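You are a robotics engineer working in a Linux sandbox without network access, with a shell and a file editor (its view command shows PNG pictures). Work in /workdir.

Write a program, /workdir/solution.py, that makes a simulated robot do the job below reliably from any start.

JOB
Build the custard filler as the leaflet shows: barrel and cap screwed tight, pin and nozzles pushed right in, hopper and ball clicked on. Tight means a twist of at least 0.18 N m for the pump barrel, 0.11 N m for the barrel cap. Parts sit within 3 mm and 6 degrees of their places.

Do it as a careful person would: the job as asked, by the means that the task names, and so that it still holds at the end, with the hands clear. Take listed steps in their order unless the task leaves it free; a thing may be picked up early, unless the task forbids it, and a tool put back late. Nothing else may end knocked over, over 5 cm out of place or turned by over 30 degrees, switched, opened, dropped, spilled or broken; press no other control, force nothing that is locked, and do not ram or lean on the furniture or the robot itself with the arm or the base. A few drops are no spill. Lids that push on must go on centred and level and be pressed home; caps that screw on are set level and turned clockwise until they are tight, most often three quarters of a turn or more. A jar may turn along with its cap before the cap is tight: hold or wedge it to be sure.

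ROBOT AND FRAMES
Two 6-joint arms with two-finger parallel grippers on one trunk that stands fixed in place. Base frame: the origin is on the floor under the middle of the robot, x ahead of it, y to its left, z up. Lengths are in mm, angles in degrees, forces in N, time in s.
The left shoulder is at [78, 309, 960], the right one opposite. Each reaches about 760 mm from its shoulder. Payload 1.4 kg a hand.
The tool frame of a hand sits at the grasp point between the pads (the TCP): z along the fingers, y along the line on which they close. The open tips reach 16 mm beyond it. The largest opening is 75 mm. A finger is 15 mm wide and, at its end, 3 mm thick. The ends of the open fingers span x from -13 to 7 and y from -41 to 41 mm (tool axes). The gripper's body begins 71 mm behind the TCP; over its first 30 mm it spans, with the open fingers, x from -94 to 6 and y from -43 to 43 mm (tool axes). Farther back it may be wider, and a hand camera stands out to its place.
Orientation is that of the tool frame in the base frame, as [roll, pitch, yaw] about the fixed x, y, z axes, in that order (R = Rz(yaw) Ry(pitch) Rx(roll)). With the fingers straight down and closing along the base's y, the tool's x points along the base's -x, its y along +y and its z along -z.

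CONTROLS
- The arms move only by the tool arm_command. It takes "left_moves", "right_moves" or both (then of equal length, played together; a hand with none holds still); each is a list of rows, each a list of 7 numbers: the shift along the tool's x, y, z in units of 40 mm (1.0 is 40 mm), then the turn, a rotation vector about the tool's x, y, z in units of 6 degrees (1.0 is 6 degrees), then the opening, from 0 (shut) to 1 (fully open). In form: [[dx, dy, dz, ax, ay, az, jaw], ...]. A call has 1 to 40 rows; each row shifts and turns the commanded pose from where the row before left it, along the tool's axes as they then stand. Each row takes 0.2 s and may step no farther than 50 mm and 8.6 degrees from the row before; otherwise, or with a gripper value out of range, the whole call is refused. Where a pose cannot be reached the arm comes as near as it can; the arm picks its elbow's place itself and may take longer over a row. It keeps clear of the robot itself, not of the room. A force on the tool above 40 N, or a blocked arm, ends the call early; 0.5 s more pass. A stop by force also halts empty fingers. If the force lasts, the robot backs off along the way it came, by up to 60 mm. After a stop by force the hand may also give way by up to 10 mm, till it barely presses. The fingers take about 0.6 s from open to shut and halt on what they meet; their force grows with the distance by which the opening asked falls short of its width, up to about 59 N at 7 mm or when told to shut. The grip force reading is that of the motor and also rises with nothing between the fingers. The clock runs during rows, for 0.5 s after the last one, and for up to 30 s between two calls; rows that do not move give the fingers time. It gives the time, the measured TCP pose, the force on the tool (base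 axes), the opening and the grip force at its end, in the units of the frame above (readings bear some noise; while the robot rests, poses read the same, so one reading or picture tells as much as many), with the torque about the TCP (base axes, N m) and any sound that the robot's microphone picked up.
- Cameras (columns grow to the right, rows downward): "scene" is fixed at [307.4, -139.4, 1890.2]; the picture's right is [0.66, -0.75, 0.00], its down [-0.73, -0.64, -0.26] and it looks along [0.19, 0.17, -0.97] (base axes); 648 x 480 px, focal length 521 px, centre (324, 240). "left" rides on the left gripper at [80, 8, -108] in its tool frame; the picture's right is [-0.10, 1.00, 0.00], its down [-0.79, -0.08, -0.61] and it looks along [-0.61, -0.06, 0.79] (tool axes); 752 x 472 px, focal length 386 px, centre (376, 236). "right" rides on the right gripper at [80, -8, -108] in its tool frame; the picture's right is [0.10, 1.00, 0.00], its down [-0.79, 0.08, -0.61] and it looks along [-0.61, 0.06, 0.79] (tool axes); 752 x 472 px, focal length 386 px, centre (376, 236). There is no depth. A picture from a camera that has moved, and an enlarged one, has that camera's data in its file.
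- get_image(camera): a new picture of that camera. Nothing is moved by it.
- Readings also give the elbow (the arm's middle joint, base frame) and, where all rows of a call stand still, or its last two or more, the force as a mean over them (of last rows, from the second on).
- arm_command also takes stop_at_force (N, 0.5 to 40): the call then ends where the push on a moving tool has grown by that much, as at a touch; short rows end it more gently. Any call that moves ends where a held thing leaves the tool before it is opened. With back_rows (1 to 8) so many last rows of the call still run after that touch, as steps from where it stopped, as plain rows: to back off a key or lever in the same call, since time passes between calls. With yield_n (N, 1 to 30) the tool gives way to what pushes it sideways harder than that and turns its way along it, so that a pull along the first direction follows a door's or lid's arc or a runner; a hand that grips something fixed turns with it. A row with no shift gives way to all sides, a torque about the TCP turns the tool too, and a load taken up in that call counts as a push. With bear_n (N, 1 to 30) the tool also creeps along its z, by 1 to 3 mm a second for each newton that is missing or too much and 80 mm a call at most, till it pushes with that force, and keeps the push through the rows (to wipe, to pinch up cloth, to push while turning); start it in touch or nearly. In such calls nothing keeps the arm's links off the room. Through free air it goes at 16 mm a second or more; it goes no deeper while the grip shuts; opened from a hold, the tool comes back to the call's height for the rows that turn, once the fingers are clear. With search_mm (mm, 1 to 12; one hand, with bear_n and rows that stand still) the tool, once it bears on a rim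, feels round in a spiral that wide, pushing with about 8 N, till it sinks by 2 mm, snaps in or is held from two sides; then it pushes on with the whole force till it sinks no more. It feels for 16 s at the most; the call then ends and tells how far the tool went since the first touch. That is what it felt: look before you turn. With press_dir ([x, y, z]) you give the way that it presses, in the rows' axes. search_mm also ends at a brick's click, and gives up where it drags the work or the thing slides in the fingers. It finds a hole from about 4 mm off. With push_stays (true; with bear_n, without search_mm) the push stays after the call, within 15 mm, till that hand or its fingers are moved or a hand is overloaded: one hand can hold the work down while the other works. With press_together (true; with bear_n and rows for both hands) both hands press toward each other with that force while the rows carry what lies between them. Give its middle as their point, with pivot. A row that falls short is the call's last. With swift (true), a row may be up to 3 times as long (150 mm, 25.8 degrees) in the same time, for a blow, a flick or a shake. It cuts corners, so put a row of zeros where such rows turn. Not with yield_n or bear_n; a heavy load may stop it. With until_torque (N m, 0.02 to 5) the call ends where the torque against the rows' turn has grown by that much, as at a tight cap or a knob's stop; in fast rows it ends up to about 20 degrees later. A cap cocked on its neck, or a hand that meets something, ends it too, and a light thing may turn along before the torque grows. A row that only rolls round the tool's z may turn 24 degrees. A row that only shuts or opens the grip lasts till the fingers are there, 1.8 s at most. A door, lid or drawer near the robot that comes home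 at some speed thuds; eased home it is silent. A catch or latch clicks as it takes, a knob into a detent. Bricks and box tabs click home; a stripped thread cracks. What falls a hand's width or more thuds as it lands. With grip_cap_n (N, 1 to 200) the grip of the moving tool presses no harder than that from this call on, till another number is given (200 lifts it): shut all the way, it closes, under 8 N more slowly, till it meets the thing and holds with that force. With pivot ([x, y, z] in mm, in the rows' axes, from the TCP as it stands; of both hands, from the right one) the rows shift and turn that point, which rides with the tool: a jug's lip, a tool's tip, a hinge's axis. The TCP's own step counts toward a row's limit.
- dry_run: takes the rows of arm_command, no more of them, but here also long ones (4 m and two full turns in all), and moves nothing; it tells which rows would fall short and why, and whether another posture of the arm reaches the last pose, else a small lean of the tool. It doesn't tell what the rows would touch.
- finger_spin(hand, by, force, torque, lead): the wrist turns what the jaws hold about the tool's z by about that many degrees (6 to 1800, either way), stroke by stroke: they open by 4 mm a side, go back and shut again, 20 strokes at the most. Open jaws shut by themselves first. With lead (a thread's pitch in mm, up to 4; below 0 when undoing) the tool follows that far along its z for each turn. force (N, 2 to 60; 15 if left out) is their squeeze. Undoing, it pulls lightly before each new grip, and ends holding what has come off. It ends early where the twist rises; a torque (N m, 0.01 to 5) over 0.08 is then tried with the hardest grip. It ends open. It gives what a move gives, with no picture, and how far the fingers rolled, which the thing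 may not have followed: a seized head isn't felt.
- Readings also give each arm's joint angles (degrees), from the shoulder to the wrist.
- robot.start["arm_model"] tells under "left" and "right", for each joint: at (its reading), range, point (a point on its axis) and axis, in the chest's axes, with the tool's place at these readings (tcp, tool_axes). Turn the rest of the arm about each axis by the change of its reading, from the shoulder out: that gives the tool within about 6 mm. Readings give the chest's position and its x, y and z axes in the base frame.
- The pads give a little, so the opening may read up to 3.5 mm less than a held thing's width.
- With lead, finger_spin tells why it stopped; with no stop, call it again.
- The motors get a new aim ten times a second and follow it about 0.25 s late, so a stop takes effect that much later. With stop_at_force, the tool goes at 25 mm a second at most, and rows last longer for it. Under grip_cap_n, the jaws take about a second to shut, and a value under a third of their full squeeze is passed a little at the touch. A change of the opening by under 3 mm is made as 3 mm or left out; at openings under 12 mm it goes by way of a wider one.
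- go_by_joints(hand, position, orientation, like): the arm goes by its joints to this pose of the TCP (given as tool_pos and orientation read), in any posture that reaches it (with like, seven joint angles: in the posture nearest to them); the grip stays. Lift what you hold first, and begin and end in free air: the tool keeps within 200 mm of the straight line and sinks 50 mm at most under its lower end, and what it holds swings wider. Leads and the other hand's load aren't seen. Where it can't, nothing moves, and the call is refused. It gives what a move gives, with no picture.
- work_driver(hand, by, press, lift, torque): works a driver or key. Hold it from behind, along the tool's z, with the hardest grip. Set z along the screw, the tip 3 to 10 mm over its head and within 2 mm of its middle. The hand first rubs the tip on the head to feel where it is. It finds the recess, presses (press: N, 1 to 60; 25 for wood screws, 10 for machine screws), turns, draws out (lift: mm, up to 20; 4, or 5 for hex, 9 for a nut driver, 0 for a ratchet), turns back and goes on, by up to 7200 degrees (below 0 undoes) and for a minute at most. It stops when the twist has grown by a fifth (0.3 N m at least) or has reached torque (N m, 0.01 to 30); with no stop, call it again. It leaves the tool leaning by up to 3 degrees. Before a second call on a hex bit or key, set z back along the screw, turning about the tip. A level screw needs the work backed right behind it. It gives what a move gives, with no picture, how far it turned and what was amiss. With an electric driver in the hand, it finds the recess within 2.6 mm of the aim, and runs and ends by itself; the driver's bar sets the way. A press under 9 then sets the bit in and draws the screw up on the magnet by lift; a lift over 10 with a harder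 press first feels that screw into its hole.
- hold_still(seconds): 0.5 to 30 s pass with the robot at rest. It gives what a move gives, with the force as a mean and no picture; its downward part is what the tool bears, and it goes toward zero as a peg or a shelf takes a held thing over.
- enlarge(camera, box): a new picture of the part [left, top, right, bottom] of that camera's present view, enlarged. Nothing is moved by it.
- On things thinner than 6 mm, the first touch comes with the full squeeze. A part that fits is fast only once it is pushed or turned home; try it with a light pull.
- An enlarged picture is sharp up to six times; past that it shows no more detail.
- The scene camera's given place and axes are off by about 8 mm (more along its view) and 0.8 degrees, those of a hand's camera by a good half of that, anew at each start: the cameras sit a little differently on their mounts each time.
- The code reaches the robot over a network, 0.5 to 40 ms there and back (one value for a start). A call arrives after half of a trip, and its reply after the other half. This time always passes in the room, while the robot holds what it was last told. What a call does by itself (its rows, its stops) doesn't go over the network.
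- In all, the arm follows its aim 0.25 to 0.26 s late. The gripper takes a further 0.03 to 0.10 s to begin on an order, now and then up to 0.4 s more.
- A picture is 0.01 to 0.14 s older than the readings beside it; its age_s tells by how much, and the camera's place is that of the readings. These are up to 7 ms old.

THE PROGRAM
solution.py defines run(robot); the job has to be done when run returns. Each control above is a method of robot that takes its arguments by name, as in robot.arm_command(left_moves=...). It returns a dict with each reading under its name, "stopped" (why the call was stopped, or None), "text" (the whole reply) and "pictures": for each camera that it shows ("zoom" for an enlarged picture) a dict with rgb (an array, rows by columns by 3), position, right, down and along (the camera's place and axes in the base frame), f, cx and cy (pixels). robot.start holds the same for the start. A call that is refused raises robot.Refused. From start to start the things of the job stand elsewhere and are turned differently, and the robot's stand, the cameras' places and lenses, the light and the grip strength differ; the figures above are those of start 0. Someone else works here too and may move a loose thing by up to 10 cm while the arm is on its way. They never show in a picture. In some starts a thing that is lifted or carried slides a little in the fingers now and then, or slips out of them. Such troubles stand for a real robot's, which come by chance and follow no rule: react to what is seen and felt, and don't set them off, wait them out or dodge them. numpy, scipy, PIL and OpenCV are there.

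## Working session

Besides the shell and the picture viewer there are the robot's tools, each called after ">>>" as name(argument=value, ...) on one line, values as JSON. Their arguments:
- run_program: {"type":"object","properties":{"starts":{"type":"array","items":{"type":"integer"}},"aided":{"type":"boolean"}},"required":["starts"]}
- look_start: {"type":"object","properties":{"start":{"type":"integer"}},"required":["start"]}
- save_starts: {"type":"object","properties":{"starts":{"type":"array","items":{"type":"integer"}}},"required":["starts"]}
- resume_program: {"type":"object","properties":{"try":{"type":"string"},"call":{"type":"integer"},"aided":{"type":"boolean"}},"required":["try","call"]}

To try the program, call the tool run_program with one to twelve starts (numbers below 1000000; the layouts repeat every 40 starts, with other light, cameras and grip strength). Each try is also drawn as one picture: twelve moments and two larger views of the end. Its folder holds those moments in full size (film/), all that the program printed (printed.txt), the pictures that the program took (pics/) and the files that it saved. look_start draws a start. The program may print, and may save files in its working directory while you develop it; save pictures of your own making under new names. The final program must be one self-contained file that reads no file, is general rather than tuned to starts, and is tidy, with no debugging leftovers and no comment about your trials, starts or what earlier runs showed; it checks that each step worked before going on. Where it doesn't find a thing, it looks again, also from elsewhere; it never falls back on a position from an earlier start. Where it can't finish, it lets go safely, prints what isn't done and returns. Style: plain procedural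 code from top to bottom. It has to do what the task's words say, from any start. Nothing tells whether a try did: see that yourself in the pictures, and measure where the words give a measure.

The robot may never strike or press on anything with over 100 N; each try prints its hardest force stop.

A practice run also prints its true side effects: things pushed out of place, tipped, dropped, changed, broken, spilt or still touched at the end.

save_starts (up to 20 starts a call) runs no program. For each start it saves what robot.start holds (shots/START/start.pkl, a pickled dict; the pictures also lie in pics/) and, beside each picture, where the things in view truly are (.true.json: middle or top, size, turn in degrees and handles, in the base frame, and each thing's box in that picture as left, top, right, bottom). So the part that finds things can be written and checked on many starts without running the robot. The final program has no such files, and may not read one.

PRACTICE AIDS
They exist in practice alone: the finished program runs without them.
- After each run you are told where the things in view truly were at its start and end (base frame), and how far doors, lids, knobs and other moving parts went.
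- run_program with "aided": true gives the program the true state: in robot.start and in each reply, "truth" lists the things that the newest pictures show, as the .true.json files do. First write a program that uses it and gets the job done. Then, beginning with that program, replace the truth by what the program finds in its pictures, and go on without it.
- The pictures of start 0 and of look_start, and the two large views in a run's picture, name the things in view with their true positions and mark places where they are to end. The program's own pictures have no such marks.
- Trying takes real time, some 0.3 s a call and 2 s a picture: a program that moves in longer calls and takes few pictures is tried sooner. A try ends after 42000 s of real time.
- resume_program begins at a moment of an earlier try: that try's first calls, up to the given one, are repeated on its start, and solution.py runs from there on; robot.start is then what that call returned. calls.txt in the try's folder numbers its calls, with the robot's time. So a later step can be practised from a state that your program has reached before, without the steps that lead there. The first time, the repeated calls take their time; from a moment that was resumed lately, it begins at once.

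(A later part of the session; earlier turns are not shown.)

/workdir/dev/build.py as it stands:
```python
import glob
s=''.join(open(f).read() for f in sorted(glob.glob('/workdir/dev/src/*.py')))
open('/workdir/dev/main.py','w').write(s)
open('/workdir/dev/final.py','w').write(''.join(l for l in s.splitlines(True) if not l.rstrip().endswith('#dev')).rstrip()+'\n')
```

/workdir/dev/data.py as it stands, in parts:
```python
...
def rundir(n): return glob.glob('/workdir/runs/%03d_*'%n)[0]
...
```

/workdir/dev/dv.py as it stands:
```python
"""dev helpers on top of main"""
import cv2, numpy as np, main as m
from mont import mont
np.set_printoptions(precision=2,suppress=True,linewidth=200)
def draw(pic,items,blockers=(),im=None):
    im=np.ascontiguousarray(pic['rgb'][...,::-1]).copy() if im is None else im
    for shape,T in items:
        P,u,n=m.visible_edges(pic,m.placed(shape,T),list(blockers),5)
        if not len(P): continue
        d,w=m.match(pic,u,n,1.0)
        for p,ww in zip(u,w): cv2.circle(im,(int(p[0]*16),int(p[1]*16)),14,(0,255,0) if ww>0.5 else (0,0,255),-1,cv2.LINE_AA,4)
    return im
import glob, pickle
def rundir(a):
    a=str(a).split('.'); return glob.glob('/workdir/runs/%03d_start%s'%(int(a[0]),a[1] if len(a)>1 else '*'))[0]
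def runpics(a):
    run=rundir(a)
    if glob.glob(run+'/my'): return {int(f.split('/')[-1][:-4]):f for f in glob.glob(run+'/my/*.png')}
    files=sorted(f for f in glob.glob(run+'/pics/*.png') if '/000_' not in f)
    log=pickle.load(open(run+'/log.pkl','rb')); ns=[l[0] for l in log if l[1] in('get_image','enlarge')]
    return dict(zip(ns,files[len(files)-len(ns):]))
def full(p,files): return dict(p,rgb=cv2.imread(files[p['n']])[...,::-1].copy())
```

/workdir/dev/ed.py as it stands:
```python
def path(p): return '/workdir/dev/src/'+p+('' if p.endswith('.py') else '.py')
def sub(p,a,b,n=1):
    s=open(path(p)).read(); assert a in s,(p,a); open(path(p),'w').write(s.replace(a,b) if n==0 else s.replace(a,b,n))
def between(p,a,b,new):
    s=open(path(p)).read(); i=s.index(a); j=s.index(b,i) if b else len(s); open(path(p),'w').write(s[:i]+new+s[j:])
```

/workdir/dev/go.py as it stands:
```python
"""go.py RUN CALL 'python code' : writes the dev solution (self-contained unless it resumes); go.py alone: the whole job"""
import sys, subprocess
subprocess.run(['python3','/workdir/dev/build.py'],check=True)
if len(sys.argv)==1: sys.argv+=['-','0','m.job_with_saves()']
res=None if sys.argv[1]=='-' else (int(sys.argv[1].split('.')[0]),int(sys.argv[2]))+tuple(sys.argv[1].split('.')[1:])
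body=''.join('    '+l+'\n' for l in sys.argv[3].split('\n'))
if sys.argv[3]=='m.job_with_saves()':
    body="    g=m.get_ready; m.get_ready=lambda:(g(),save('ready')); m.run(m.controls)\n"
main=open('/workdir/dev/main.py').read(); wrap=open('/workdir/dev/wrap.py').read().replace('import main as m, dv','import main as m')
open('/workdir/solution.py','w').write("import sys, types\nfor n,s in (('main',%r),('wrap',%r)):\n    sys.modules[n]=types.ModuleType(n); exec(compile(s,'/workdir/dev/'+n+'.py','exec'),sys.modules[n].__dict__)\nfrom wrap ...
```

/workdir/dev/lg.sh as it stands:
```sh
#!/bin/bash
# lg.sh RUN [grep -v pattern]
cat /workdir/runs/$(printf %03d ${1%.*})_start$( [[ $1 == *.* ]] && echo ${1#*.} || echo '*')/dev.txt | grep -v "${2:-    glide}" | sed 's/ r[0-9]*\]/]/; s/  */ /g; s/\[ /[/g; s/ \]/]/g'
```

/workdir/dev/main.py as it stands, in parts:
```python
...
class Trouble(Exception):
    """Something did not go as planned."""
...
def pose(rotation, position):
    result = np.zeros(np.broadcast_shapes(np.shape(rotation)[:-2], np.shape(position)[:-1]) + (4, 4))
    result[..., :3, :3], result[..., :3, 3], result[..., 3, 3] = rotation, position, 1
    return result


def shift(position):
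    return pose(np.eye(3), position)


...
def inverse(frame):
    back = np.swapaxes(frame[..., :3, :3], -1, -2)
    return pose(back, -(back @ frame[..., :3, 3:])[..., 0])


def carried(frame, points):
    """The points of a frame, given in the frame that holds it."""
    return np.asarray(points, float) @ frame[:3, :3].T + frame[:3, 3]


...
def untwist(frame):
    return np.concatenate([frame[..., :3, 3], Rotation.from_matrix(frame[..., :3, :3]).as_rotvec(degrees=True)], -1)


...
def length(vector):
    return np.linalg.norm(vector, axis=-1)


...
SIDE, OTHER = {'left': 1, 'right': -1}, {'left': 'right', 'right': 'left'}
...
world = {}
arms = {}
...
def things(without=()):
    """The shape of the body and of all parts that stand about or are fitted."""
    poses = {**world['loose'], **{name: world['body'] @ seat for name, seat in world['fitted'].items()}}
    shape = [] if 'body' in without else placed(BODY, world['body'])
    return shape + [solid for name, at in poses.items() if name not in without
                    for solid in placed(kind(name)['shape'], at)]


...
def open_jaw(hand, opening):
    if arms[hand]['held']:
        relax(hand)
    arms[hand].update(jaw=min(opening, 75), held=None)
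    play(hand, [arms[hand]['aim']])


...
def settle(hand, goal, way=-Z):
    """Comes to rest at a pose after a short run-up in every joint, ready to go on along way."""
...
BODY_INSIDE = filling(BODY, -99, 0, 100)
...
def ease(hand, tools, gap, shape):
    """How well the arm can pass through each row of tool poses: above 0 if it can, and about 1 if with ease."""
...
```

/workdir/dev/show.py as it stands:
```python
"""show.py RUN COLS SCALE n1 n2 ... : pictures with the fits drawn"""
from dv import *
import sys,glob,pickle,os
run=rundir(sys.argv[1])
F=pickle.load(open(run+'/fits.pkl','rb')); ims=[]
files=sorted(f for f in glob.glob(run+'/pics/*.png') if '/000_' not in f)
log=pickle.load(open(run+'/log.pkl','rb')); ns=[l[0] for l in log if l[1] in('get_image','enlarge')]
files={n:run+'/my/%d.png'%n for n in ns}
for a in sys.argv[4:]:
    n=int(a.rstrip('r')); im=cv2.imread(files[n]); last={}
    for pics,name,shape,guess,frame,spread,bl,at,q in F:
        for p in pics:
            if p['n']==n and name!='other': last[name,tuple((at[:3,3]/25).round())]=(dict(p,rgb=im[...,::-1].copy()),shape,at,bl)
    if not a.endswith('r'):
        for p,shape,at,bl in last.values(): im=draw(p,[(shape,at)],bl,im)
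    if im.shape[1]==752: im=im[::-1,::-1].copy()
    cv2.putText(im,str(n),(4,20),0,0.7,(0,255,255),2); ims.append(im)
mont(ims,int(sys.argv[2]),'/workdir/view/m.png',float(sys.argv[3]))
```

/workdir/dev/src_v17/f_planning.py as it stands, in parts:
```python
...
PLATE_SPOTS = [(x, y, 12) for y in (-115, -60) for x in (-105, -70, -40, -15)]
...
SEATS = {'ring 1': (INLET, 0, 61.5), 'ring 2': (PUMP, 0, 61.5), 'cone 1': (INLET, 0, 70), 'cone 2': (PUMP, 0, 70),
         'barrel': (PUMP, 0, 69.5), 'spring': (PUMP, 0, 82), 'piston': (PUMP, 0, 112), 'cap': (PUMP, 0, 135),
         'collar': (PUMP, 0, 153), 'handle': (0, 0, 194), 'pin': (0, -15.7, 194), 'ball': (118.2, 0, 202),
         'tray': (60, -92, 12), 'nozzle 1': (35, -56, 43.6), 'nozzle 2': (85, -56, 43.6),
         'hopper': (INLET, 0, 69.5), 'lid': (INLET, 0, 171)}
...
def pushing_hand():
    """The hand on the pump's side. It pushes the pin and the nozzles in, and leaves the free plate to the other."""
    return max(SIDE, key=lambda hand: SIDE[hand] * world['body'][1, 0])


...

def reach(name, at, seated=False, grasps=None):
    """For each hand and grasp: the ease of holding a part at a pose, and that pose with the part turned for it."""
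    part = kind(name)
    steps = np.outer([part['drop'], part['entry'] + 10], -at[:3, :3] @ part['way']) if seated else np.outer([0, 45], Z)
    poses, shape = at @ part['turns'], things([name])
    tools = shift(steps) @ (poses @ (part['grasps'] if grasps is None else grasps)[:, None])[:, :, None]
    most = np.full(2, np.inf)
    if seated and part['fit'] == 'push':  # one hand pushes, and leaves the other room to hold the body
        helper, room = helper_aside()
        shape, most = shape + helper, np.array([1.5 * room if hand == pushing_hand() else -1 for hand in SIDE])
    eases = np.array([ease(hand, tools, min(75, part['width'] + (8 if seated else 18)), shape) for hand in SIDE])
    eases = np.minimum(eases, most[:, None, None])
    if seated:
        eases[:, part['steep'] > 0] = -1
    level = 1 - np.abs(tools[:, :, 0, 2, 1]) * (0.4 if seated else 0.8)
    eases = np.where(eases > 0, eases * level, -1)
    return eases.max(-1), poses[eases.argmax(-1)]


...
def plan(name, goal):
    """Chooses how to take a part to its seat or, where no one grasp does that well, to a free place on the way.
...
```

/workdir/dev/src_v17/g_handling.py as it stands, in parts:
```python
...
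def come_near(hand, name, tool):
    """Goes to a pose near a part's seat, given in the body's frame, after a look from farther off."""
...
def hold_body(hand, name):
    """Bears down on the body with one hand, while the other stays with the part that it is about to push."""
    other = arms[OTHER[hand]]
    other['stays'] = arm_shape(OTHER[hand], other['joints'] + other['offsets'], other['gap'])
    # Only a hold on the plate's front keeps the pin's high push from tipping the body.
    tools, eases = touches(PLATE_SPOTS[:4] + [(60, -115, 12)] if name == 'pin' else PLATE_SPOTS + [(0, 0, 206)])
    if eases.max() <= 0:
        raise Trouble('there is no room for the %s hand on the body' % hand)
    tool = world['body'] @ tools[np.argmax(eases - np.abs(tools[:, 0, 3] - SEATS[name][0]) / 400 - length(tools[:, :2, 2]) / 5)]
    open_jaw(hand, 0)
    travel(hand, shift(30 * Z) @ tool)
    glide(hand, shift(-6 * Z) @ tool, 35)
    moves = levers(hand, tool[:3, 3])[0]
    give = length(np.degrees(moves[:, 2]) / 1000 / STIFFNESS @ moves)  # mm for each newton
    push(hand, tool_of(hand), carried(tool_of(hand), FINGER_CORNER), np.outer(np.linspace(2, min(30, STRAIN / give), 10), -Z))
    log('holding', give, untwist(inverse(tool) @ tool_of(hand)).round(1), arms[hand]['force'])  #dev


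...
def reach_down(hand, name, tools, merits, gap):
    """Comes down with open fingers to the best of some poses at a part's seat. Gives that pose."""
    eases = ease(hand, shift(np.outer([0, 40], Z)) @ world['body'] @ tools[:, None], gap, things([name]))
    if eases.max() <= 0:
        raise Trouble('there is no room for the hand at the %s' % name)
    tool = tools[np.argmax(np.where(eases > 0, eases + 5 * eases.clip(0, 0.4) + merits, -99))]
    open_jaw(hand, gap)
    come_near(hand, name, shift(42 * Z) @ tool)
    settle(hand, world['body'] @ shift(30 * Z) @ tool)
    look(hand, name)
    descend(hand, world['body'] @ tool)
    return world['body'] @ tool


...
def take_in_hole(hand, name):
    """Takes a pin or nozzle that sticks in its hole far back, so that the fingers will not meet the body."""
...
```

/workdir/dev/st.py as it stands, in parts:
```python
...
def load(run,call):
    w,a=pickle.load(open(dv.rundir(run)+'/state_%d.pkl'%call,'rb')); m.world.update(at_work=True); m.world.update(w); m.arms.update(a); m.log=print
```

```bash
cd /workdir/dev; python3 - <<'E'
from ed import sub
sub('src/g_handling.py',"if name == 'pin' else PLATE_SPOTS + [(0, 0, 206)])","if name == 'pin' else PLATE_SPOTS)")
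sub('src/f_planning.py','''def reach(name, at, seated=False, grasps=None):''','''def sight_of_body(hand, tools):
    """For each pose of the tool: how much of the body lies in the field of the hand's camera."""
    local = inverse(tools @ arms[hand]['mount']) @ world['body'] @ np.c_[BODY_INSIDE, np.ones(len(BODY_INSIDE))].T
    return (np.abs(local[..., :2, :]) < local[..., 2:3, :] * [[0.97], [0.61]]).all(-2).mean(-1)


def reach(name, at, seated=False, grasps=None):''')
sub('src/f_planning.py','''    most = np.full(2, np.inf)
''','''    most = np.inf
''')
sub('src/f_planning.py','''        shape, most = shape + helper, np.array([1.5 * room if hand == pushing_hand() else -1 for hand in SIDE])
''','''        shape, most = shape + helper, [[[1.5 * room if hand == pushing_hand() else -1]] for hand in SIDE]
    elif seated and name in ('hopper', 'lid'):  # from so high up, the camera easily looks past the body
        most = [0.25 + 4.5 * sight_of_body(hand, tools[:, :, 1]) for hand in SIDE]
''')
sub('src/f_planning.py','''    eases = np.minimum(eases, most[:, None, None])
''','''    eases = np.minimum(eases, most)
''')
E
python3 build.py; cat > t52.py <<'E'
import st, main as m, numpy as np, re, dv
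for run in ('82.21','82.22','82.26','69.53','69.55','68.41','68.46','66.55','66.58','65.16'):
    T=open(dv.rundir(run)+'/dev.txt').read()
    for tag,name in (('nozzle 2','hopper'),('hopper','lid')):
        g=re.findall(r'\[(\d+) .*STATE %s'%tag,T)
        if not g: continue
        st.load(run,int(g[-1])); m.log=lambda *a:None
        if name not in m.world['loose']: continue
        goal=m.world['body']@m.shift(m.SEATS[name]); c=m.plan(name,goal)
        hand,hold,at,change,place=c
        tool=goal@m.inverse(change)@hold
        print(run,name,hand,'tilt',round(np.degrees(np.arccos(-hold[2,2]))),'direct' if place is None else 'via',m.carried(m.inverse(m.world['body']),tool[:3,3]).round(),'share %.2f'%m.sight_of_body(hand,m.shift(20*m.Z)@tool),'was',re.findall(r'grasp %s (.*)'%name,T)[0])
E
python3 t52.py; ./lg.sh 82.26 "grep -v -e glide -e runup -e trim -e fit" | awk -F'[][ ]' '$2>=900 && $2<=1120' | cut -c1-170 | head -70
```

```text
[902 1244s] fit body [901] q 0.62 d [-1.9 0.4 -1.6 0. 0.3 0.2]
[902 1244s] fit body [901, 902] q 0.65 d [0.2 -0.2 0.4 -0.1 0.1 -0.]
[902 1244s] fit pin [902] q 0.56 d [0. 0. 0. -0. 0. -0.]
[902 1244s] fit pin [902] q 0.58 d [-0.4 0.1 0.6 -0.1 -0.1 -0.1]
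[902 1244s] look pin [5.400e+00 -1.058e+02 2.050e+01 -0.000e+00 -7.000e-01 1.000e-01] verr 
[904 1248s] runup [0.9 1. 0.9 0.8 1.2 0.7] [[1.0, 0.2, 0.2], [1.2, 1.0, 0.7]]
[905 1249s] glide [-0.8 2.5 -3.5 1.1 -1. -0.6] err [0.06 -0.16 0.02 -0.07 0.12 0.12] aim-read [-0.19 0.81 -0.95 0.16 -0.39 -0.28] L
[908 1251s] fit body [907] q 0.65 d [0. 0.7 0.4 -0.2 -0.1 0.3]
[908 1251s] fit body [907, 908] q 0.67 d [-0. -0.7 0.3 0.1 -0.1 -0.]
[908 1251s] fit pin [908] q 0.53 d [0. -0. 0. -0. 0. -0.]
[908 1251s] fit pin [908] q 0.56 d [-0.2 0.1 0.3 -0. -0.1 -0.]
[908 1251s] look pin [0.4 -51.7 -2.3 -0. 0.1 -0.1] verr 
[909 1253s] runup [1.1 1.1 1.1 1. 1.4 1.] [[1.0, 0.0, 0.2], [1.1, 1.1, 0.7]]
[910 1254s] glide [-0.9 2.7 -4.1 1.4 -1.1 -0.8] err [-0.14 0.09 -0.44 0.41 0.09 -0.12] aim-read [-0.37 1.08 -1.51 0.58 -0.48 -0.45] L
[913 1256s] fit body [912] q 0.65 d [0. 0.6 -0.3 -0.2 0. 0.]
[913 1256s] fit body [912, 913] q 0.67 d [-0. -0.7 0.2 0.2 -0. -0.1]
[913 1256s] fit pin [913] q 0.53 d [0. 0. 0. -0. 0. -0.]
[913 1256s] fit pin [913] q 0.56 d [0. 0.1 -0. -0. 0. 0.]
[913 1256s] look pin [-1.1 -53.1 -1. -0. 0.2 0.1] verr 
[914 1259s] glide [-1.2 3.9 -6.6 2.8 -0.7 -0.9] err [0.01 -0.12 0.15 -0.27 0.42 0.16] aim-read [-0.32 0.93 -1.21 0.16 -0.09 -0.25] 
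[914 1259s] dip 0.0 [-0.6 -35.2 -0.7 -0.3 0. 0.4]
[917 1260s] fit body [916] q 0.65 d [0.2 1.2 0.5 -0.3 0.1 0.]
[917 1260s] fit body [916, 917] q 0.68 d [0. -0.7 0. 0.2 -0. 0.]
[917 1260s] fit pin [917] q 0.52 d [-0. 0. 0. -0. 0. -0.]
[917 1260s] fit pin [917] q 0.55 d [-0. 0.1 -0.2 0.1 -0.6 0.1]
[917 1260s] look pin [-0.8 -35.8 -1. 0.2 0. -0.1] verr 
[917 1260s] STATE entered pin
[920 1273s] glide [-0.1 4. 1.7 -5.5 -0.4 -0.1] err [-0.07 0.92 -0.65 0.51 0.1 -0.02] aim-read [0.1 1.01 0.15 -0.32 -0.21 0.17] 
[921 1276s] holding 2.9727205230664397 [1.3 1.8 7.2 0. -0.4 0.1] [0.7 0.4 28.7]
[922 1280s] rock [0.3 -33.8 -0.4 -0.1 -0.3 0.1]
[925 1282s] fit body [924] q 0.63 d [0.4 2.8 0. -0.1 -0. -0.3]
[925 1282s] fit body [924, 925] q 0.66 d [-0. -0.7 -0. 0.2 -0. -0.1]
[925 1282s] fit pin [925] q 0.50 d [0. -0. 0. -0. 0. -0.]
[925 1282s] fit pin [925] q 0.53 d [0.1 0.1 -0.1 -0.1 0.1 -0.1]
[925 1282s] look pin [-0. -36.1 -0.3 -0.3 -0.3 0.7] verr 
[925 1282s] PUSH 4 [-0. -36.1 -0.3 -0.3 -0.3 0.7] [-7.54 -2.38 -0.56] 24
[926 1288s] rock [-0.3 -34.7 0.3 -0.1 -0. 0.5]
[929 1289s] fit body [928] q 0.62 d [-0.4 2.1 0.6 -0.1 0.3 -0.1]
[929 1289s] fit body [928, 929] q 0.66 d [0.1 -0.8 -0. 0.3 -0. -0.]
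[929 1289s] fit pin [929] q 0.52 d [-0. 0. -0. -0. 0. -0.]
[929 1289s] fit pin [929] q 0.53 d [-0. 0.1 0. -0. -0.1 -0.]
[929 1289s] look pin [0.1 -36. -0.3 -0.3 -0.3 0.6] verr 
[929 1289s] PUSH 8 [0.1 -36. -0.3 -0.3 -0.3 0.6] [-8.28 -1.18 0.38] 25
[930 1295s] rock [0.3 -33.3 0.4 0.2 -0.2 0.2]
[933 1296s] fit body [932] q 0.64 d [0. 2.1 0.5 -0.2 0.1 -0.1]
[933 1296s] fit body [932, 933] q 0.68 d [0.1 -0.9 -0.1 0.3 -0. -0.]
[933 1296s] fit pin [933] q 0.50 d [0. -0. 0. -0. 0. -0.]
[933 1296s] fit pin [933] q 0.52 d [0. 0.1 -0.2 0. -0.3 0.]
[933 1296s] look pin [0.3 -34.6 -0.1 0.3 -0.2 0.2] verr 
[933 1296s] PUSH 12 [0.3 -34.6 -0.1 0.3 -0.2 0.2] [-11.04 0.2 0.46] 25
[934 1302s] rock [0.8 -19.5 -0.5 2.4 0.1 -1.]
[937 1304s] fit body [936] q 0.62 d [0.3 1.6 0.4 -0.1 -0. 0.]
[937 1304s] fit body [936, 937] q 0.67 d [0. -0.6 -0. 0.2 -0. -0.]
[937 1304s] fit pin [937] q 0.52 d [0. -0. 0. -0. 0. -0.]
[937 1304s] fit pin [937] q 0.52 d [-0. 0.1 0.1 -0.1 0.2 -0.1]
[937 1304s] fit pin [937] q 0.53 d [-0. 0.1 0. -0.2 0.2 -0.1]
[937 1304s] fit pin [937] q 0.53 d [-0. 0.1 0.1 -0.2 0.2 -0.1]
[937 1304s] look pin [0.6 -20.3 -0.9 2.3 0.1 -1.] verr 
[937 1304s] PUSH 16 [0.6 -20.3 -0.9 2.3 0.1 -1.] [-13.63 0.44 -3.37] 27
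[938 1310s] rock [0.9 -8. -0.9 1.9 -0.2 -1.5]
[941 1311s] fit body [940] q 0.60 d [0.5 1.4 -0.1 -0.1 -0.1 -0.1]
[941 1311s] fit body [940, 941] q 0.67 d [0. -0.5 0.1 0.1 -0.1 -0.]
[941 1311s] fit pin [941] q 0.53 d [0. 0. -0. 0. -0. 0.]
[941 1311s] fit pin [941] q 0.53 d [0. 0.1 0.1 -0.1 0.4 -0.]
[941 1311s] look pin [0.3 -8.9 -0.9 1.9 0. -1.4] verr 
[941 1311s] PUSH 16 [0.3 -8.9 -0.9 1.9 0. -1.4] [-15.58 0.3 -2.53] 26
[944 1318s] glide [0. -2.9 -2. 4.9 0. 0.] err [0. 0.94 -1.02 1.09 0.11 0.01] aim-read [-0.1 -1.01 -0.55 0.3 0.12 0.12] 
[948 1326s] glide [1.8 -6.9 11.6 -4.8 1.3 1.3] err [-0.08 -0.27 1.09 0.05 -0.1 0.03] aim-read [0.1 -1.31 0.92 -0.54 0.13 0.23] 
[953 1330s] fit body [952] q 0.58 d [-1.5 -5.1 -1.5 -0.9 -0.1 0.8]
[953 1330s] fit body [952, 953] q 0.61 d [0.5 -1.7 0.5 0.2 0. 0.1]Traceback (most recent call last):
  File "<stdin>", line 2, in <module>
  File "/workdir/dev/ed.py", line 3, in sub
    s=open(path(p)).read(); assert a in s,(p,a); open(path(p),'w').write(s.replace(a,b) if n==0 else s.replace(a,b,n))
      ~~~~^^^^^^^^^
FileNotFoundError: [Errno 2] No such file or directory: '/workdir/dev/src/src/g_handling.py'
Traceback (most recent call last):
  File "/workdir/dev/t52.py", line 12, in <module>
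    print(run,name,hand,'tilt',round(np.degrees(np.arccos(-hold[2,2]))),'direct' if place is None else 'via',m.carried(m.inverse(m.world['body']),tool[:3,3]).round(),'share %.2f'%m.sight_of_body(hand,m.shift(20*m.Z)@tool),'was',re.findall(r'grasp %s (.*)'%name,T)[0])
                                                                                                                                                                                   ^^^^^^^^^^^^^^^
AttributeError: module 'main' has no attribute 'sight_of_body'
```

```bash
cd /workdir/dev; python3 - <<'E'
from ed import sub
sub('g_handling.py',"if name == 'pin' else PLATE_SPOTS + [(0, 0, 206)])","if name == 'pin' else PLATE_SPOTS)")
sub('f_planning.py','''def reach(name, at, seated=False, grasps=None):''','''def sight_of_body(hand, tools):
    """For each pose of the tool: how much of the body lies in the field of the hand's camera."""
    local = inverse(tools @ arms[hand]['mount']) @ world['body'] @ np.c_[BODY_INSIDE, np.ones(len(BODY_INSIDE))].T
    return (np.abs(local[..., :2, :]) < local[..., 2:3, :] * [[0.97], [0.61]]).all(-2).mean(-1)


def reach(name, at, seated=False, grasps=None):''')
sub('f_planning.py','''    most = np.full(2, np.inf)
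''','''    most = np.inf
''')
sub('f_planning.py','''        shape, most = shape + helper, np.array([1.5 * room if hand == pushing_hand() else -1 for hand in SIDE])
''','''        shape, most = shape + helper, [[[1.5 * room if hand == pushing_hand() else -1]] for hand in SIDE]
    elif seated and name in ('hopper', 'lid'):  # from so high up, the camera easily looks past the body
        most = [0.25 + 4.5 * sight_of_body(hand, tools[:, :, 1]) for hand in SIDE]
''')
sub('f_planning.py','''    eases = np.minimum(eases, most[:, None, None])
''','''    eases = np.minimum(eases, most)
''')
E
python3 build.py; python3 t52.py; ./lg.sh 82.26 "cat" | grep -v -e glide -e runup -e trim -e ' fit ' | awk -F'[][ ]' '$2>=941 && $2<=1120' | cut -c1-150 | head -50
```

```text
82.21 hopper left tilt 34 direct [-131.    2.  172.] share 0.26 was left tilt 34 3.35 True
82.21 lid left tilt 34 direct [-81.  -3. 203.] share 0.24 was left tilt 34 3.3 True
82.22 hopper right tilt 66 via [-131.    8.  176.] share 0.00 was right tilt 66 0.69 False
82.22 lid right tilt 34 direct [-81.  -3. 203.] share 0.06 was right tilt 42 2.7 True
82.26 hopper left tilt 34 direct [-53. -43. 172.] share 0.50 was left tilt 34 2.39 True
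82.26 lid left tilt 42 direct [-83.  -4. 202.] share 0.17 was left tilt 42 3.29 True
69.53 hopper left tilt 34 direct [-131.    2.  172.] share 0.35 was left tilt 34 2.84 True
69.53 lid left tilt 38 direct [-81.  -4. 203.] share 0.17 was left tilt 38 3.31 True
69.55 hopper left tilt 34 direct [-131.    2.  172.] share 0.29 was left tilt 34 3.2 True
69.55 lid left tilt 34 direct [-81.  -3. 203.] share 0.22 was left tilt 34 3.29 True
68.41 hopper left tilt 34 direct [-131.    2.  172.] share 0.25 was left tilt 34 2.77 True
68.41 lid left tilt 38 direct [-82.  -4. 203.] share 0.19 was left tilt 38 3.31 True
68.46 hopper left tilt 34 direct [-131.    2.  172.] share 0.33 was left tilt 34 3.04 True
68.46 lid left tilt 38 direct [-82.  -4. 203.] share 0.22 was left tilt 38 3.3 True
66.55 hopper left tilt 34 direct [-131.    2.  172.] share 0.29 was left tilt 34 3.35 True
66.55 lid left tilt 34 direct [-81.  -3. 203.] share 0.27 was left tilt 34 3.25 True
66.58 hopper left tilt 34 direct [-131.    2.  172.] share 0.24 was left tilt 34 3.12 True
66.58 lid left tilt 38 direct [-82.  -4. 203.] share 0.19 was left tilt 38 3.3 True
65.16 hopper left tilt 34 direct [-131.    2.  172.] share 0.18 was left tilt 34 1.98 True
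65.16 lid left tilt 42 direct [-83.  -4. 202.] share 0.20 was left tilt 42 3.29 True
[941 1311s] look pin [0.3 -8.9 -0.9 1.9 0. -1.4] verr 
[941 1311s] PUSH 16 [0.3 -8.9 -0.9 1.9 0. -1.4] [-15.58 0.3 -2.53] 26
[953 1330s] look pin 
[959 1338s] look pin 
[961 1342s] pick miss [-6.2 16.3 -9.3 -2.6 -0.6 -0.6]
[963 1344s] gap 0.0 for 17.5 [-5.3 17.7 -11.1 -2.8 -0.2 -0.6]
[969 1349s] look pin 
[969 1349s] SEATED pin 0.58 [-1.9 -9.2 -1.8 3.9 0.4 -4.] verr 
[974 1356s] look pin 
[974 1356s] SEATED pin 0.6 [-1.6 -10.2 -1.6 3.4 0.3 -3.1] verr 
[974 1356s] TROUBLE the pin does not sit right 
[974 1356s] STATE trouble
[982 1366s] look pin 
[988 1374s] look pin 
[990 1378s] pick miss [-0.9 0.5 0.8 0.1 -0. 0.1]
[992 1380s] gap 16.4 for 17.5 [0.2 0.8 -0.3 0.1 0.4 0.1]
[992 1380s] STATE entered pin
[996 1391s] holding 3.050574640062146 [1. 2.6 7.5 0. -0.4 -0.1] [0.8 -0.5 30.3]
[997 1396s] rock [0.3 -8.2 -0.1 0.2 -0.3 0.2]
[1000 1397s] look pin [-0.8 -10.2 -1.4 3.7 -0.3 -3.] verr 
[1000 1397s] PUSH 4 [-0.8 -10.2 -1.4 3.7 -0.3 -3.] [-4.66 -0.48 -0.22] 29
[1001 1402s] rock [1.4 -7.5 0. 0.4 -0.6 -0.3]
[1004 1404s] look pin [0.4 -9.2 -0.2 0.3 -0.5 -0.2] verr 
[1004 1404s] PUSH 8 [0.4 -9.2 -0.2 0.3 -0.5 -0.2] [-8.64 -0.25 -0.16] 27
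[1005 1410s] rock [0.8 -5.7 0.2 0.5 -0.5 -0.3]
[1008 1411s] look pin [0.4 -6.9 -0.5 0.4 -0.5 0.] verr 
[1008 1411s] PUSH 12 [0.4 -6.9 -0.5 0.4 -0.5 0.] [-11.48 0.88 -0.03] 26
[1009 1417s] rock [0.5 1.5 0.3 1.6 -0.2 -0.7]
[1012 1418s] look pin [0.4 0.5 -0.4 1.4 -0.2 -0.5] verr 
[1012 1418s] PUSH 16 [0.4 0.5 -0.4 1.4 -0.2 -0.5] [-17.35 -0.25 -1.62] 27
[1013 1424s] rock [0.8 1.5 -0.9 0.3 -0.8 -0.4]
[1016 1425s] look pin [0.4 0.7 -0.6 0.6 -0.6 -0.4] verr 
[1016 1425s] PUSH 16 [0.4 0.7 -0.6 0.6 -0.6 -0.4] [-16.99 0.06 0.13] 25
[1026 1441s] look pin 
[1026 1441s] SEATED pin 0.58 [0. 2.3 -2.3 -1.3 -0. -0.9] verr 
[1026 1441s] STATE pin
[1026 1441s] grasp ball right tilt 42 2.32 True
[1036 1458s] pick miss [0.3 -1.1 -0.3 0.2 0.3 0.2]
[1038 1460s] gap 30.7 for 32 [0.6 -1.3 -0.4 0.3 0.3 0.2]
[1041 1463s] pinch ball [0. 2.7 -1.4]
[1045 1469s] look ball [19.1 -41.2 56.9 -0.9 0.3 0.6] [2.1 -1.8 -0.4] verr 
[1051 1476s] look ball [3.7 2.5 27.5 0.4 -0.3 -0.6] [1.6 -0.7 -0.9] verr 
[1056 1481s] look ball [1.7 1.1 26.8 -0. 0.3 -0.3] [1.1 -0.1 -1.] verr 
[1059 1487s] dip 0.0 [0.1 -0.4 9.2 -1.7 0. 0.2]
[1062 1488s] look ball [-0.3 0.5 9.2 -2.4 0.4 0.8] [1.5 -1.4 -0.2] verr 
[1062 1488s] STATE entered ball
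[1063 1491s] feed -0.5 [-0.2 1.7 3.7 -1.6 0.2 0.2] [3.9 0.8 1.3]
[1064 1496s] rock [0.6 -0.2 -1.1 -2.4 -0.2 0.2]
[1068 1499s] look ball [-0. 0.6 0.1 -1.5 -2. 0.3] [2.2 -1.3 -2.3] verr 
[1068 1499s] PUSH 12 [-0. 0.6 0.1 -1.5 -2. 0.3] [0.51 -0.18 11.46] 25
```

```bash
cd /workdir/dev; ./lg.sh 82.26 "cat" | awk -F'[][ ]' '($2>=953 && $2<=966) || ($2>=982 && $2<=992)' | cut -c1-190; python3 show.py 82.26 2 0.8 958 959 987 988
```

```text
[953 1330s] fit body [952] q 0.58 d [-1.5 -5.1 -1.5 -0.9 -0.1 0.8]
[953 1330s] fit body [952, 953] q 0.61 d [0.5 -1.7 0.5 0.2 0. 0.1]
[953 1330s] look pin 
[955 1335s] runup [0.9 0.6 1. 0.9 0.9 0.7] [[0.9, -0.2, 0.4], [1.2, 1.4, 0.6]]
[956 1336s] glide [0.4 0.5 2.3 -2.4 0.7 0.6] err [-0.07 0.15 0.31 0.43 -0.04 0.08] aim-read [0.12 1.07 0.13 -0.16 0.16 0.19] L
[959 1338s] fit body [958] q 0.55 d [-0.2 1.1 0.1 -0.2 0. 0.1]
[959 1338s] fit body [958, 959] q 0.56 d [0.4 -1.2 0.2 0.2 0. 0.1]
[959 1338s] look pin 
[960 1340s] glide [-0.1 0.9 4.8 -4.8 -0.2 -0.] err [-0.1 0.66 1.31 -0.38 1.06 -0.01] aim-read [0.04 1.59 1.33 -0.69 0.48 -0.22] 
[961 1342s] pick miss [-6.2 16.3 -9.3 -2.6 -0.6 -0.6]
[963 1344s] gap 0.0 for 17.5 [-5.3 17.7 -11.1 -2.8 -0.2 -0.6]
[966 1348s] glide [-0.1 0.5 -4.4 6.7 2.2 0.1] err [-0.06 0.25 -0.31 0.52 0.12 0.09] aim-read [-0.06 1.18 -1.54 1.13 0.3 -0.19] 
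[982 1366s] fit body [981] q 0.57 d [-0.9 0.2 1.5 -0.2 0.4 0.2]
[982 1366s] fit body [981, 982] q 0.60 d [0.2 -1.1 0.2 0.1 0. 0.1]
[982 1366s] look pin 
[984 1371s] runup [1. 0.9 1.3 1. 0.8 0.7] [[0.9, 0.3, 0.6], [1.2, 0.7, 0.3]]
[985 1372s] glide [0.4 0.7 3.2 -2.7 0.7 0.6] err [0.01 -0.03 -0.35 0.24 -0.05 0.09] aim-read [0.2 0.9 -0.03 -0.07 0.12 0.21] L
[988 1374s] fit body [987] q 0.57 d [-0.1 1.3 -0.1 -0.2 0. 0.1]
[988 1374s] fit body [987, 988] q 0.57 d [0.4 -1.5 0.1 0.3 -0. 0.1]
[988 1374s] look pin 
[989 1376s] glide [-0. 0.6 4.3 -5.2 -0.2 -0.1] err [-0. 0.23 -0.26 0.09 -0.08 -0.08] aim-read [0.01 1.14 -0.17 -0.06 -0.67 -0.21] 
[990 1378s] pick miss [-0.9 0.5 0.8 0.1 -0. 0.1]
[992 1380s] gap 16.4 for 17.5 [0.2 0.8 -0.3 0.1 0.4 0.1]
[992 1380s] STATE entered pin
```

View /workdir/view/m.png

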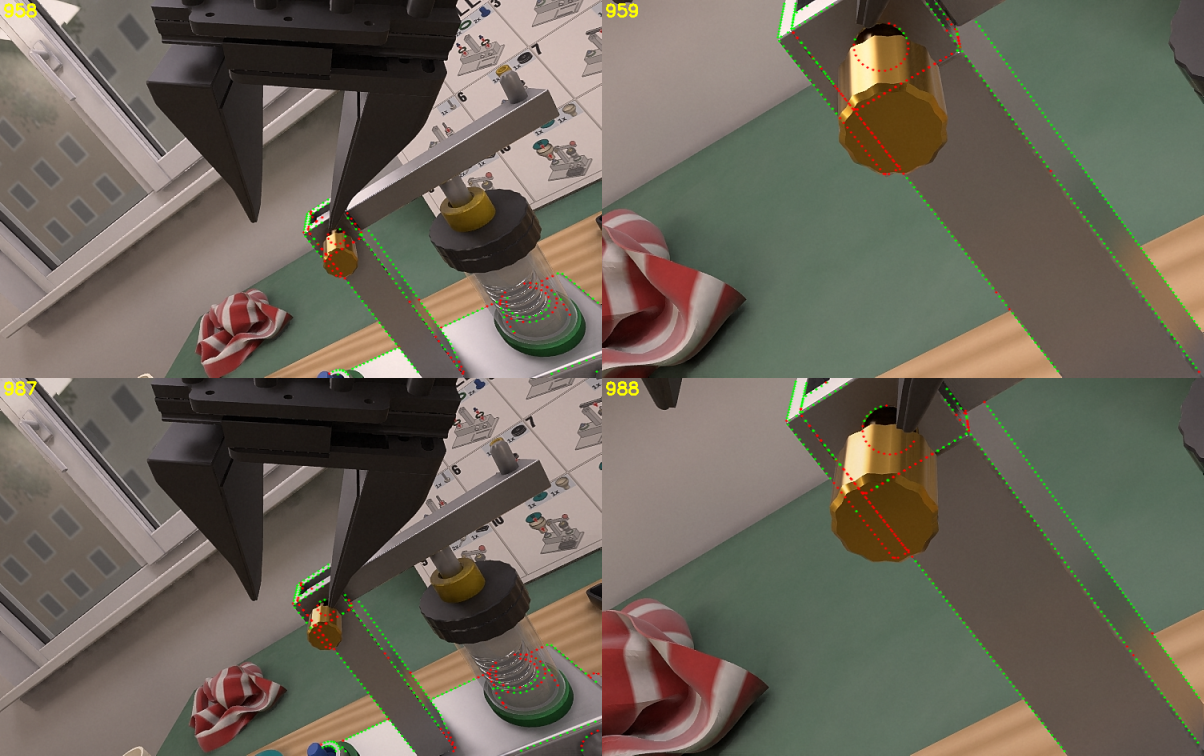

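```bash
cd /workdir/dev; python3 - <<'E'
from ed import sub
sub('g_handling.py','''    """Comes down with open fingers to the best of some poses at a part's seat. Gives that pose."""
    eases = ease(hand, shift(np.outer([0, 40], Z)) @ world['body'] @ tools[:, None], gap, things([name]))
    if eases.max() <= 0:
        raise Trouble('there is no room for the hand at the %s' % name)
    tool = tools[np.argmax(np.where(eases > 0, eases + 5 * eases.clip(0, 0.4) + merits, -99))]
    open_jaw(hand, gap)
    come_near(hand, name, shift(42 * Z) @ tool)
    settle(hand, world['body'] @ shift(30 * Z) @ tool)
''','''    """Comes down with open fingers to the best of some poses at a part's seat. Gives that pose."""
    ups = Z - tools[:, 2, 1:2] * tools[:, :3, 1]  # square to the line on which the fingers close
    ways = shift((ups / length(ups)[:, None])[:, None] * [[0], [30], [42]]) @ tools[:, None]
    eases = ease(hand, world['body'] @ ways[:, ::2], gap, things([name]))
    if eases.max() <= 0:
        raise Trouble('there is no room for the hand at the %s' % name)
    tool, near, far = ways[np.argmax(np.where(eases > 0, eases + 5 * eases.clip(0, 0.4) + merits, -99))]
    open_jaw(hand, gap)
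    come_near(hand, name, far)
    settle(hand, world['body'] @ near)
''')
E
python3 build.py; cat > t53.py <<'E'
import st, main as m, numpy as np, re, dv
class Stop(Exception): pass
def fake(*a,**k): pass
def near(hand,name,tool):
    print(hand,name,m.untwist(tool).round(), 'roll',np.degrees(np.arcsin(tool[2,1])).round()); raise Stop
m.open_jaw=fake; m.come_near=near
for run in ('82.21','82.22','82.26','82.27','69.53','69.55','68.41','68.46','66.55','66.58','65.16'):
    T=open(dv.rundir(run)+'/dev.txt').read()
    for name in ('pin','nozzle 1','nozzle 2'):
        g=re.findall(r'\[(\d+) .*STATE entered %s'%name,T)
        if not g: continue
        st.load(run,int(g[0])); m.log=lambda *a:None
        hand=m.pushing_hand(); m.arms[hand]['held']=None
        m.world['loose'][name]=m.world['body']@m.shift(m.SEATS[name])@m.shift(-8*m.Y)
        try: print(run,end=' '); m.take_in_hole(hand,name)
        except Stop: pass
        except m.Trouble as e: print(e)
E
python3 t53.py
```

```text
82.21 right pin [  21.  -42.  239. -107.  123.   61.] roll 25.0
82.21 right nozzle 1 [ 35. -86.  92. -95.  95.  48.] roll 0.0
82.21 right nozzle 2 [ 85. -86.  92. -95.  95.  48.] roll 0.0
82.22 right pin [  -0.  -42.  244. -108.  108.   33.] roll 0.0
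82.22 right nozzle 1 [ 35. -86.  92. -95.  95.  48.] roll 0.0
82.22 right nozzle 2 [  85.  -85.   93. -100.  100.   43.] roll 0.0
82.26 right pin [  29.  -42.  235.  104. -127.  -72.] roll 35.0
82.26 right nozzle 1 [ 35. -86.  92. -95.  95.  48.] roll 0.0
82.26 right nozzle 2 [ 85. -86.  92. -95.  95.  48.] roll 0.0
82.27 right pin [  25.  -42.  237. -106.  125.   66.] roll 30.0
82.27 right nozzle 1 [ 35. -86.  92. -95.  95.  48.] roll 0.0
69.53 right pin [  21.  -42.  239. -107.  123.   61.] roll 25.0
69.53 right nozzle 1 [ 35. -86.  92. -95.  95.  48.] roll 0.0
69.53 right nozzle 2 [ 85. -86.  92. -95.  95.  48.] roll 0.0
69.55 right pin [  21.  -42.  239. -107.  123.   61.] roll 25.0
69.55 right nozzle 1 [ 35. -86.  92. -95.  95.  48.] roll 0.0
69.55 right nozzle 2 [ 85. -86.  92. -95.  95.  48.] roll 0.0
68.41 right pin [  21.  -42.  239. -107.  123.   61.] roll 25.0
68.41 right nozzle 1 [ 35. -86.  92. -95.  95.  48.] roll 0.0
68.41 right nozzle 2 [ 85. -86.  92. -95.  95.  48.] roll 0.0
68.46 right pin [  21.  -42.  239. -107.  123.   61.] roll 25.0
68.46 right nozzle 1 [ 35. -86.  92. -95.  95.  48.] roll 0.0
68.46 right nozzle 2 [ 85. -86.  92. -95.  95.  48.] roll 0.0
66.55 right pin [  21.  -42.  239. -107.  123.   61.] roll 25.0
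66.55 right nozzle 1 [ 35. -86.  92. -95.  95.  48.] roll 0.0
66.55 right nozzle 2 [ 85. -86.  92. -95.  95.  48.] roll 0.0
66.58 right pin [  21.  -42.  239. -107.  123.   61.] roll 25.0
66.58 right nozzle 1 [ 35. -86.  92. -95.  95.  48.] roll 0.0
66.58 right nozzle 2 [ 85. -86.  92. -95.  95.  48.] roll 0.0
65.16 right pin [  21.  -42.  239. -107.  123.   61.] roll 25.0
65.16 right nozzle 1 [ 35. -86.  92. -95.  95.  48.] roll 0.0
65.16 right nozzle 2 [ 85. -86.  92. -95.  95.  48.] roll 0.0
```

```bash
cd /workdir/dev; python3 go.py; cp -r src src_v18; ls -la /workdir/solution.py; python3 -c "import ast;ast.parse(open('/workdir/solution.py').read())"
```

```text
-rw-r--r-- 1 agent agent 127830 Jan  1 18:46 /workdir/solution.py
```

>>> run_program(starts=[20,23,24,25])

```text
start 20: the program ran to its end; ended at 1668 s after 1299 calls; force stops 0; side effects: none; picture: runs/083_start20/film.png
truly, at the start (base frame, mm): filler body middle [501.0, 32.0, 855.0], turned -90.0 degrees; valve cone middle [417.0, 280.0, 764.0], turned -90.0 degrees; seal ring middle [417.0, 440.0, 763.0], turned -90.0 degrees; valve cone middle [417.0, 220.0, 764.0], turned -90.0 degrees; seal ring middle [417.0, 355.0, 763.0], turned -90.0 degrees; return spring middle [551.0, -161.0, 767.0], turned -90.0 degrees; piston middle [507.0, 249.0, 788.0], turned -90.0 degrees; dose collar middle [551.0, -231.0, 759.0], turned -90.0 degrees; pump handle middle [635.0, -341.0, 776.0], turned -90.0 degrees; pivot pin middle [453.0, -316.0, 772.0], turned -90.0 degrees; drip catcher middle [636.0, -191.0, 761.0], turned -90.0 degrees; filling nozzle middle [451.0, -171.0, 772.0], turned -90.0 degrees; filling nozzle middle [451.0, -241.0, 772.0], turned -90.0 degrees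; hopper top middle [617.0, 269.0, 767.0], turned -90.0 degrees; pump barrel middle [507.0, 429.0, 789.0], turned -90.0 degrees; barrel cap middle [507.0, 339.0, 761.0], turned -90.0 degrees
truly, at the end (base frame, mm): filler body middle [504.0, 32.0, 855.0], turned -90.0 degrees; seal ring middle [549.0, -36.0, 818.0], turned -92.0 degrees; valve cone middle [550.0, -35.0, 834.0], turned -125.0 degrees; seal ring middle [549.0, 114.0, 818.0], turned -113.0 degrees; return spring middle [551.0, -37.0, 849.0], turned -57.0 degrees; piston middle [550.0, -36.0, 900.0], turned -100.0 degrees; dose collar middle [550.0, -36.0, 912.0], turned -129.0 degrees; pump handle middle [550.0, -24.0, 953.0], turned -90.0 degrees; pivot pin middle [546.0, 34.0, 945.0], turned -90.0 degrees; drip catcher middle [458.0, -25.0, 773.0], turned -89.0 degrees; filling nozzle middle [475.0, -51.0, 796.0], turned -90.0 degrees; filling nozzle middle [475.0, -1.0, 796.0], turned -90.0 degrees; hopper top middle [550.0, 114.0, 938.0], turned -114.0 degrees; pump barrel middle [549.0, -36.0, 859.0], turned -118.0 degrees; barrel cap middle [549.0, -36.0, 896.0], turned -106.0 degrees; ball grip middle [550.0, -84.0, 968.0], turned -66.0 degrees
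The custard filler is built.

start 23: the program ran to its end; ended at 1741 s after 1444 calls; force stops 0; side effects: none; picture: runs/083_start23/film.png
truly, at the start (base frame, mm): filler body middle [514.0, 31.0, 855.0], turned -91.0 degrees; valve cone middle [434.0, 280.0, 764.0], turned -91.0 degrees; seal ring middle [437.0, 440.0, 763.0], turned -91.0 degrees; valve cone middle [433.0, 220.0, 764.0], turned -91.0 degrees; seal ring middle [435.0, 355.0, 763.0], turned -91.0 degrees; return spring middle [561.0, -162.0, 767.0], turned -91.0 degrees; piston middle [523.0, 249.0, 788.0], turned -91.0 degrees; dose collar middle [560.0, -232.0, 759.0], turned -91.0 degrees; pump handle middle [643.0, -344.0, 776.0], turned -91.0 degrees; pivot pin middle [461.0, -315.0, 772.0], turned -91.0 degrees; drip catcher middle [645.0, -193.0, 761.0], turned -91.0 degrees; filling nozzle middle [461.0, -170.0, 772.0], turned -91.0 degrees; filling nozzle middle [460.0, -240.0, 772.0], turned -91.0 degrees; hopper top middle [633.0, 267.0, 767.0], turned -91.0 degrees; pump barrel middle [526.0, 429.0, 789.0], turned -91.0 degrees; barrel cap middle [525.0, 339.0, 761.0], turned -91.0 degrees
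truly, at the end (base frame, mm): filler body middle [518.0, 31.0, 855.0], turned -91.0 degrees; valve cone middle [562.0, -37.0, 834.0], turned -36.0 degrees; seal ring middle [562.0, -37.0, 818.0], turned -179.0 degrees; return spring middle [563.0, -36.0, 849.0], turned -83.0 degrees; piston middle [562.0, -37.0, 900.0], turned -102.0 degrees; dose collar middle [563.0, -37.0, 912.0], turned -127.0 degrees; pump handle middle [562.0, -25.0, 953.0], turned -91.0 degrees; pivot pin middle [559.0, 33.0, 945.0], turned -90.0 degrees; drip catcher middle [470.0, -25.0, 773.0], turned -89.0 degrees; filling nozzle middle [487.0, -51.0, 796.0], turned -91.0 degrees; filling nozzle middle [488.0, -1.0, 796.0], turned -91.0 degrees; hopper top middle [564.0, 112.0, 938.0], turned -121.0 degrees; pump barrel middle [562.0, -37.0, 859.0], turned -111.0 degrees; barrel cap middle [562.0, -37.0, 896.0], turned -95.0 degrees; ball grip middle [562.0, -85.0, 968.0], turned -68.0 degrees; custard hopper middle [564.0, 113.0, 876.0], turned -145.0 degrees
The custard filler is built.

start 24: the program ran to its end; ended at 2578 s after 1698 calls; force stops 0; side effects: none; picture: runs/083_start24/film.png
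truly, at the start (base frame, mm): filler body middle [380.0, -334.0, 855.0], turned -134.0 degrees; valve cone middle [492.0, -98.0, 764.0], turned -134.0 degrees; seal ring middle [604.0, 16.0, 763.0], turned -134.0 degrees; valve cone middle [450.0, -141.0, 764.0], turned -134.0 degrees; seal ring middle [545.0, -44.0, 763.0], turned -134.0 degrees; return spring middle [281.0, -507.0, 767.0], turned -134.0 degrees; piston middle [535.0, -182.0, 788.0], turned -134.0 degrees; dose collar middle [231.0, -557.0, 759.0], turned -134.0 degrees; pump handle middle [215.0, -695.0, 776.0], turned -134.0 degrees; pivot pin middle [103.0, -549.0, 772.0], turned -134.0 degrees; drip catcher middle [320.0, -588.0, 761.0], turned -134.0 degrees; filling nozzle middle [202.0, -444.0, 772.0], turned -134.0 degrees; filling nozzle middle [153.0, -494.0, 772.0], turned -134.0 degrees; hopper top middle [628.0, -245.0, 767.0], turned -134.0 degrees; pump barrel middle [661.0, -54.0, 789.0], turned -134.0 degrees; barrel cap middle [598.0, -118.0, 761.0], turned -134.0 degrees
truly, at the end (base frame, mm): filler body middle [398.0, -342.0, 855.0], turned -142.0 degrees; seal ring middle [374.0, -420.0, 818.0], turned -133.0 degrees; valve cone middle [491.0, -326.0, 834.0], turned 122.0 degrees; seal ring middle [491.0, -326.0, 818.0], turned 149.0 degrees; return spring middle [374.0, -417.0, 849.0], turned -164.0 degrees; piston middle [374.0, -419.0, 900.0], turned -177.0 degrees; dose collar middle [373.0, -419.0, 912.0], turned -166.0 degrees; pump handle middle [383.0, -413.0, 953.0], turned -141.0 degrees; pivot pin middle [426.0, -373.0, 945.0], turned -142.0 degrees; drip catcher middle [324.0, -339.0, 773.0], turned -142.0 degrees; filling nozzle middle [204.0, -445.0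, 772.0], turned -134.0 degrees; filling nozzle middle [355.0, -340.0, 796.0], turned -142.0 degrees; hopper top middle [630.0, -246.0, 767.0], turned -134.0 degrees; pump barrel middle [373.0, -419.0, 859.0], turned -134.0 degrees; barrel cap middle [373.0, -419.0, 896.0], turned -145.0 degrees; ball grip middle [336.0, -450.0, 968.0], turned -93.0 degrees
Stopped: the nozzle 2 is out of reach.
Not done: nozzle 2, hopper, lid.

start 25: the program ran to its end; ended at 1600 s after 1328 calls; force stops 0; side effects: none; picture: runs/083_start25/film.png
truly, at the start (base frame, mm): filler body middle [505.0, 34.0, 855.0], turned -92.0 degrees; valve cone middle [426.0, 284.0, 764.0], turned -92.0 degrees; seal ring middle [431.0, 444.0, 763.0], turned -92.0 degrees; valve cone middle [425.0, 224.0, 764.0], turned -92.0 degrees; seal ring middle [428.0, 359.0, 763.0], turned -92.0 degrees; return spring middle [550.0, -159.0, 767.0], turned -92.0 degrees; piston middle [516.0, 252.0, 788.0], turned -92.0 degrees; dose collar middle [548.0, -229.0, 759.0], turned -92.0 degrees; pump handle middle [630.0, -342.0, 776.0], turned -92.0 degrees; pivot pin middle [449.0, -312.0, 772.0], turned -92.0 degrees; drip catcher middle [634.0, -192.0, 761.0], turned -92.0 degrees; filling nozzle middle [449.0, -167.0, 772.0], turned -92.0 degrees; filling nozzle middle [448.0, -237.0, 772.0], turned -92.0 degrees; hopper top middle [626.0, 269.0, 767.0], turned -92.0 degrees; pump barrel middle [520.0, 432.0, 789.0], turned -92.0 degrees; barrel cap middle [518.0, 342.0, 761.0], turned -92.0 degrees
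truly, at the end (base frame, mm): filler body middle [508.0, 34.0, 855.0], turned -91.0 degrees; seal ring middle [552.0, -34.0, 818.0], turned -172.0 degrees; valve cone middle [552.0, -34.0, 834.0], turned -131.0 degrees; return spring middle [553.0, -33.0, 849.0], turned -79.0 degrees; piston middle [552.0, -34.0, 900.0], turned -99.0 degrees; dose collar middle [552.0, -34.0, 912.0], turned -131.0 degrees; pump handle middle [552.0, -23.0, 953.0], turned -91.0 degrees; pivot pin middle [550.0, 36.0, 945.0], turned -91.0 degrees; drip catcher middle [461.0, -21.0, 773.0], turned -91.0 degrees; filling nozzle middle [476.0, -47.0, 796.0], turned -91.0 degrees; filling nozzle middle [478.0, 3.0, 796.0], turned -91.0 degrees; hopper top middle [556.0, 115.0, 938.0], turned -121.0 degrees; pump barrel middle [551.0, -34.0, 859.0], turned -90.0 degrees; barrel cap middle [551.0, -34.0, 896.0], turned -114.0 degrees; ball grip middle [551.0, -82.0, 968.0], turned -68.0 degrees; custard hopper middle [555.0, 116.0, 876.0], turned -146.0 degrees
The custard filler is built.
```

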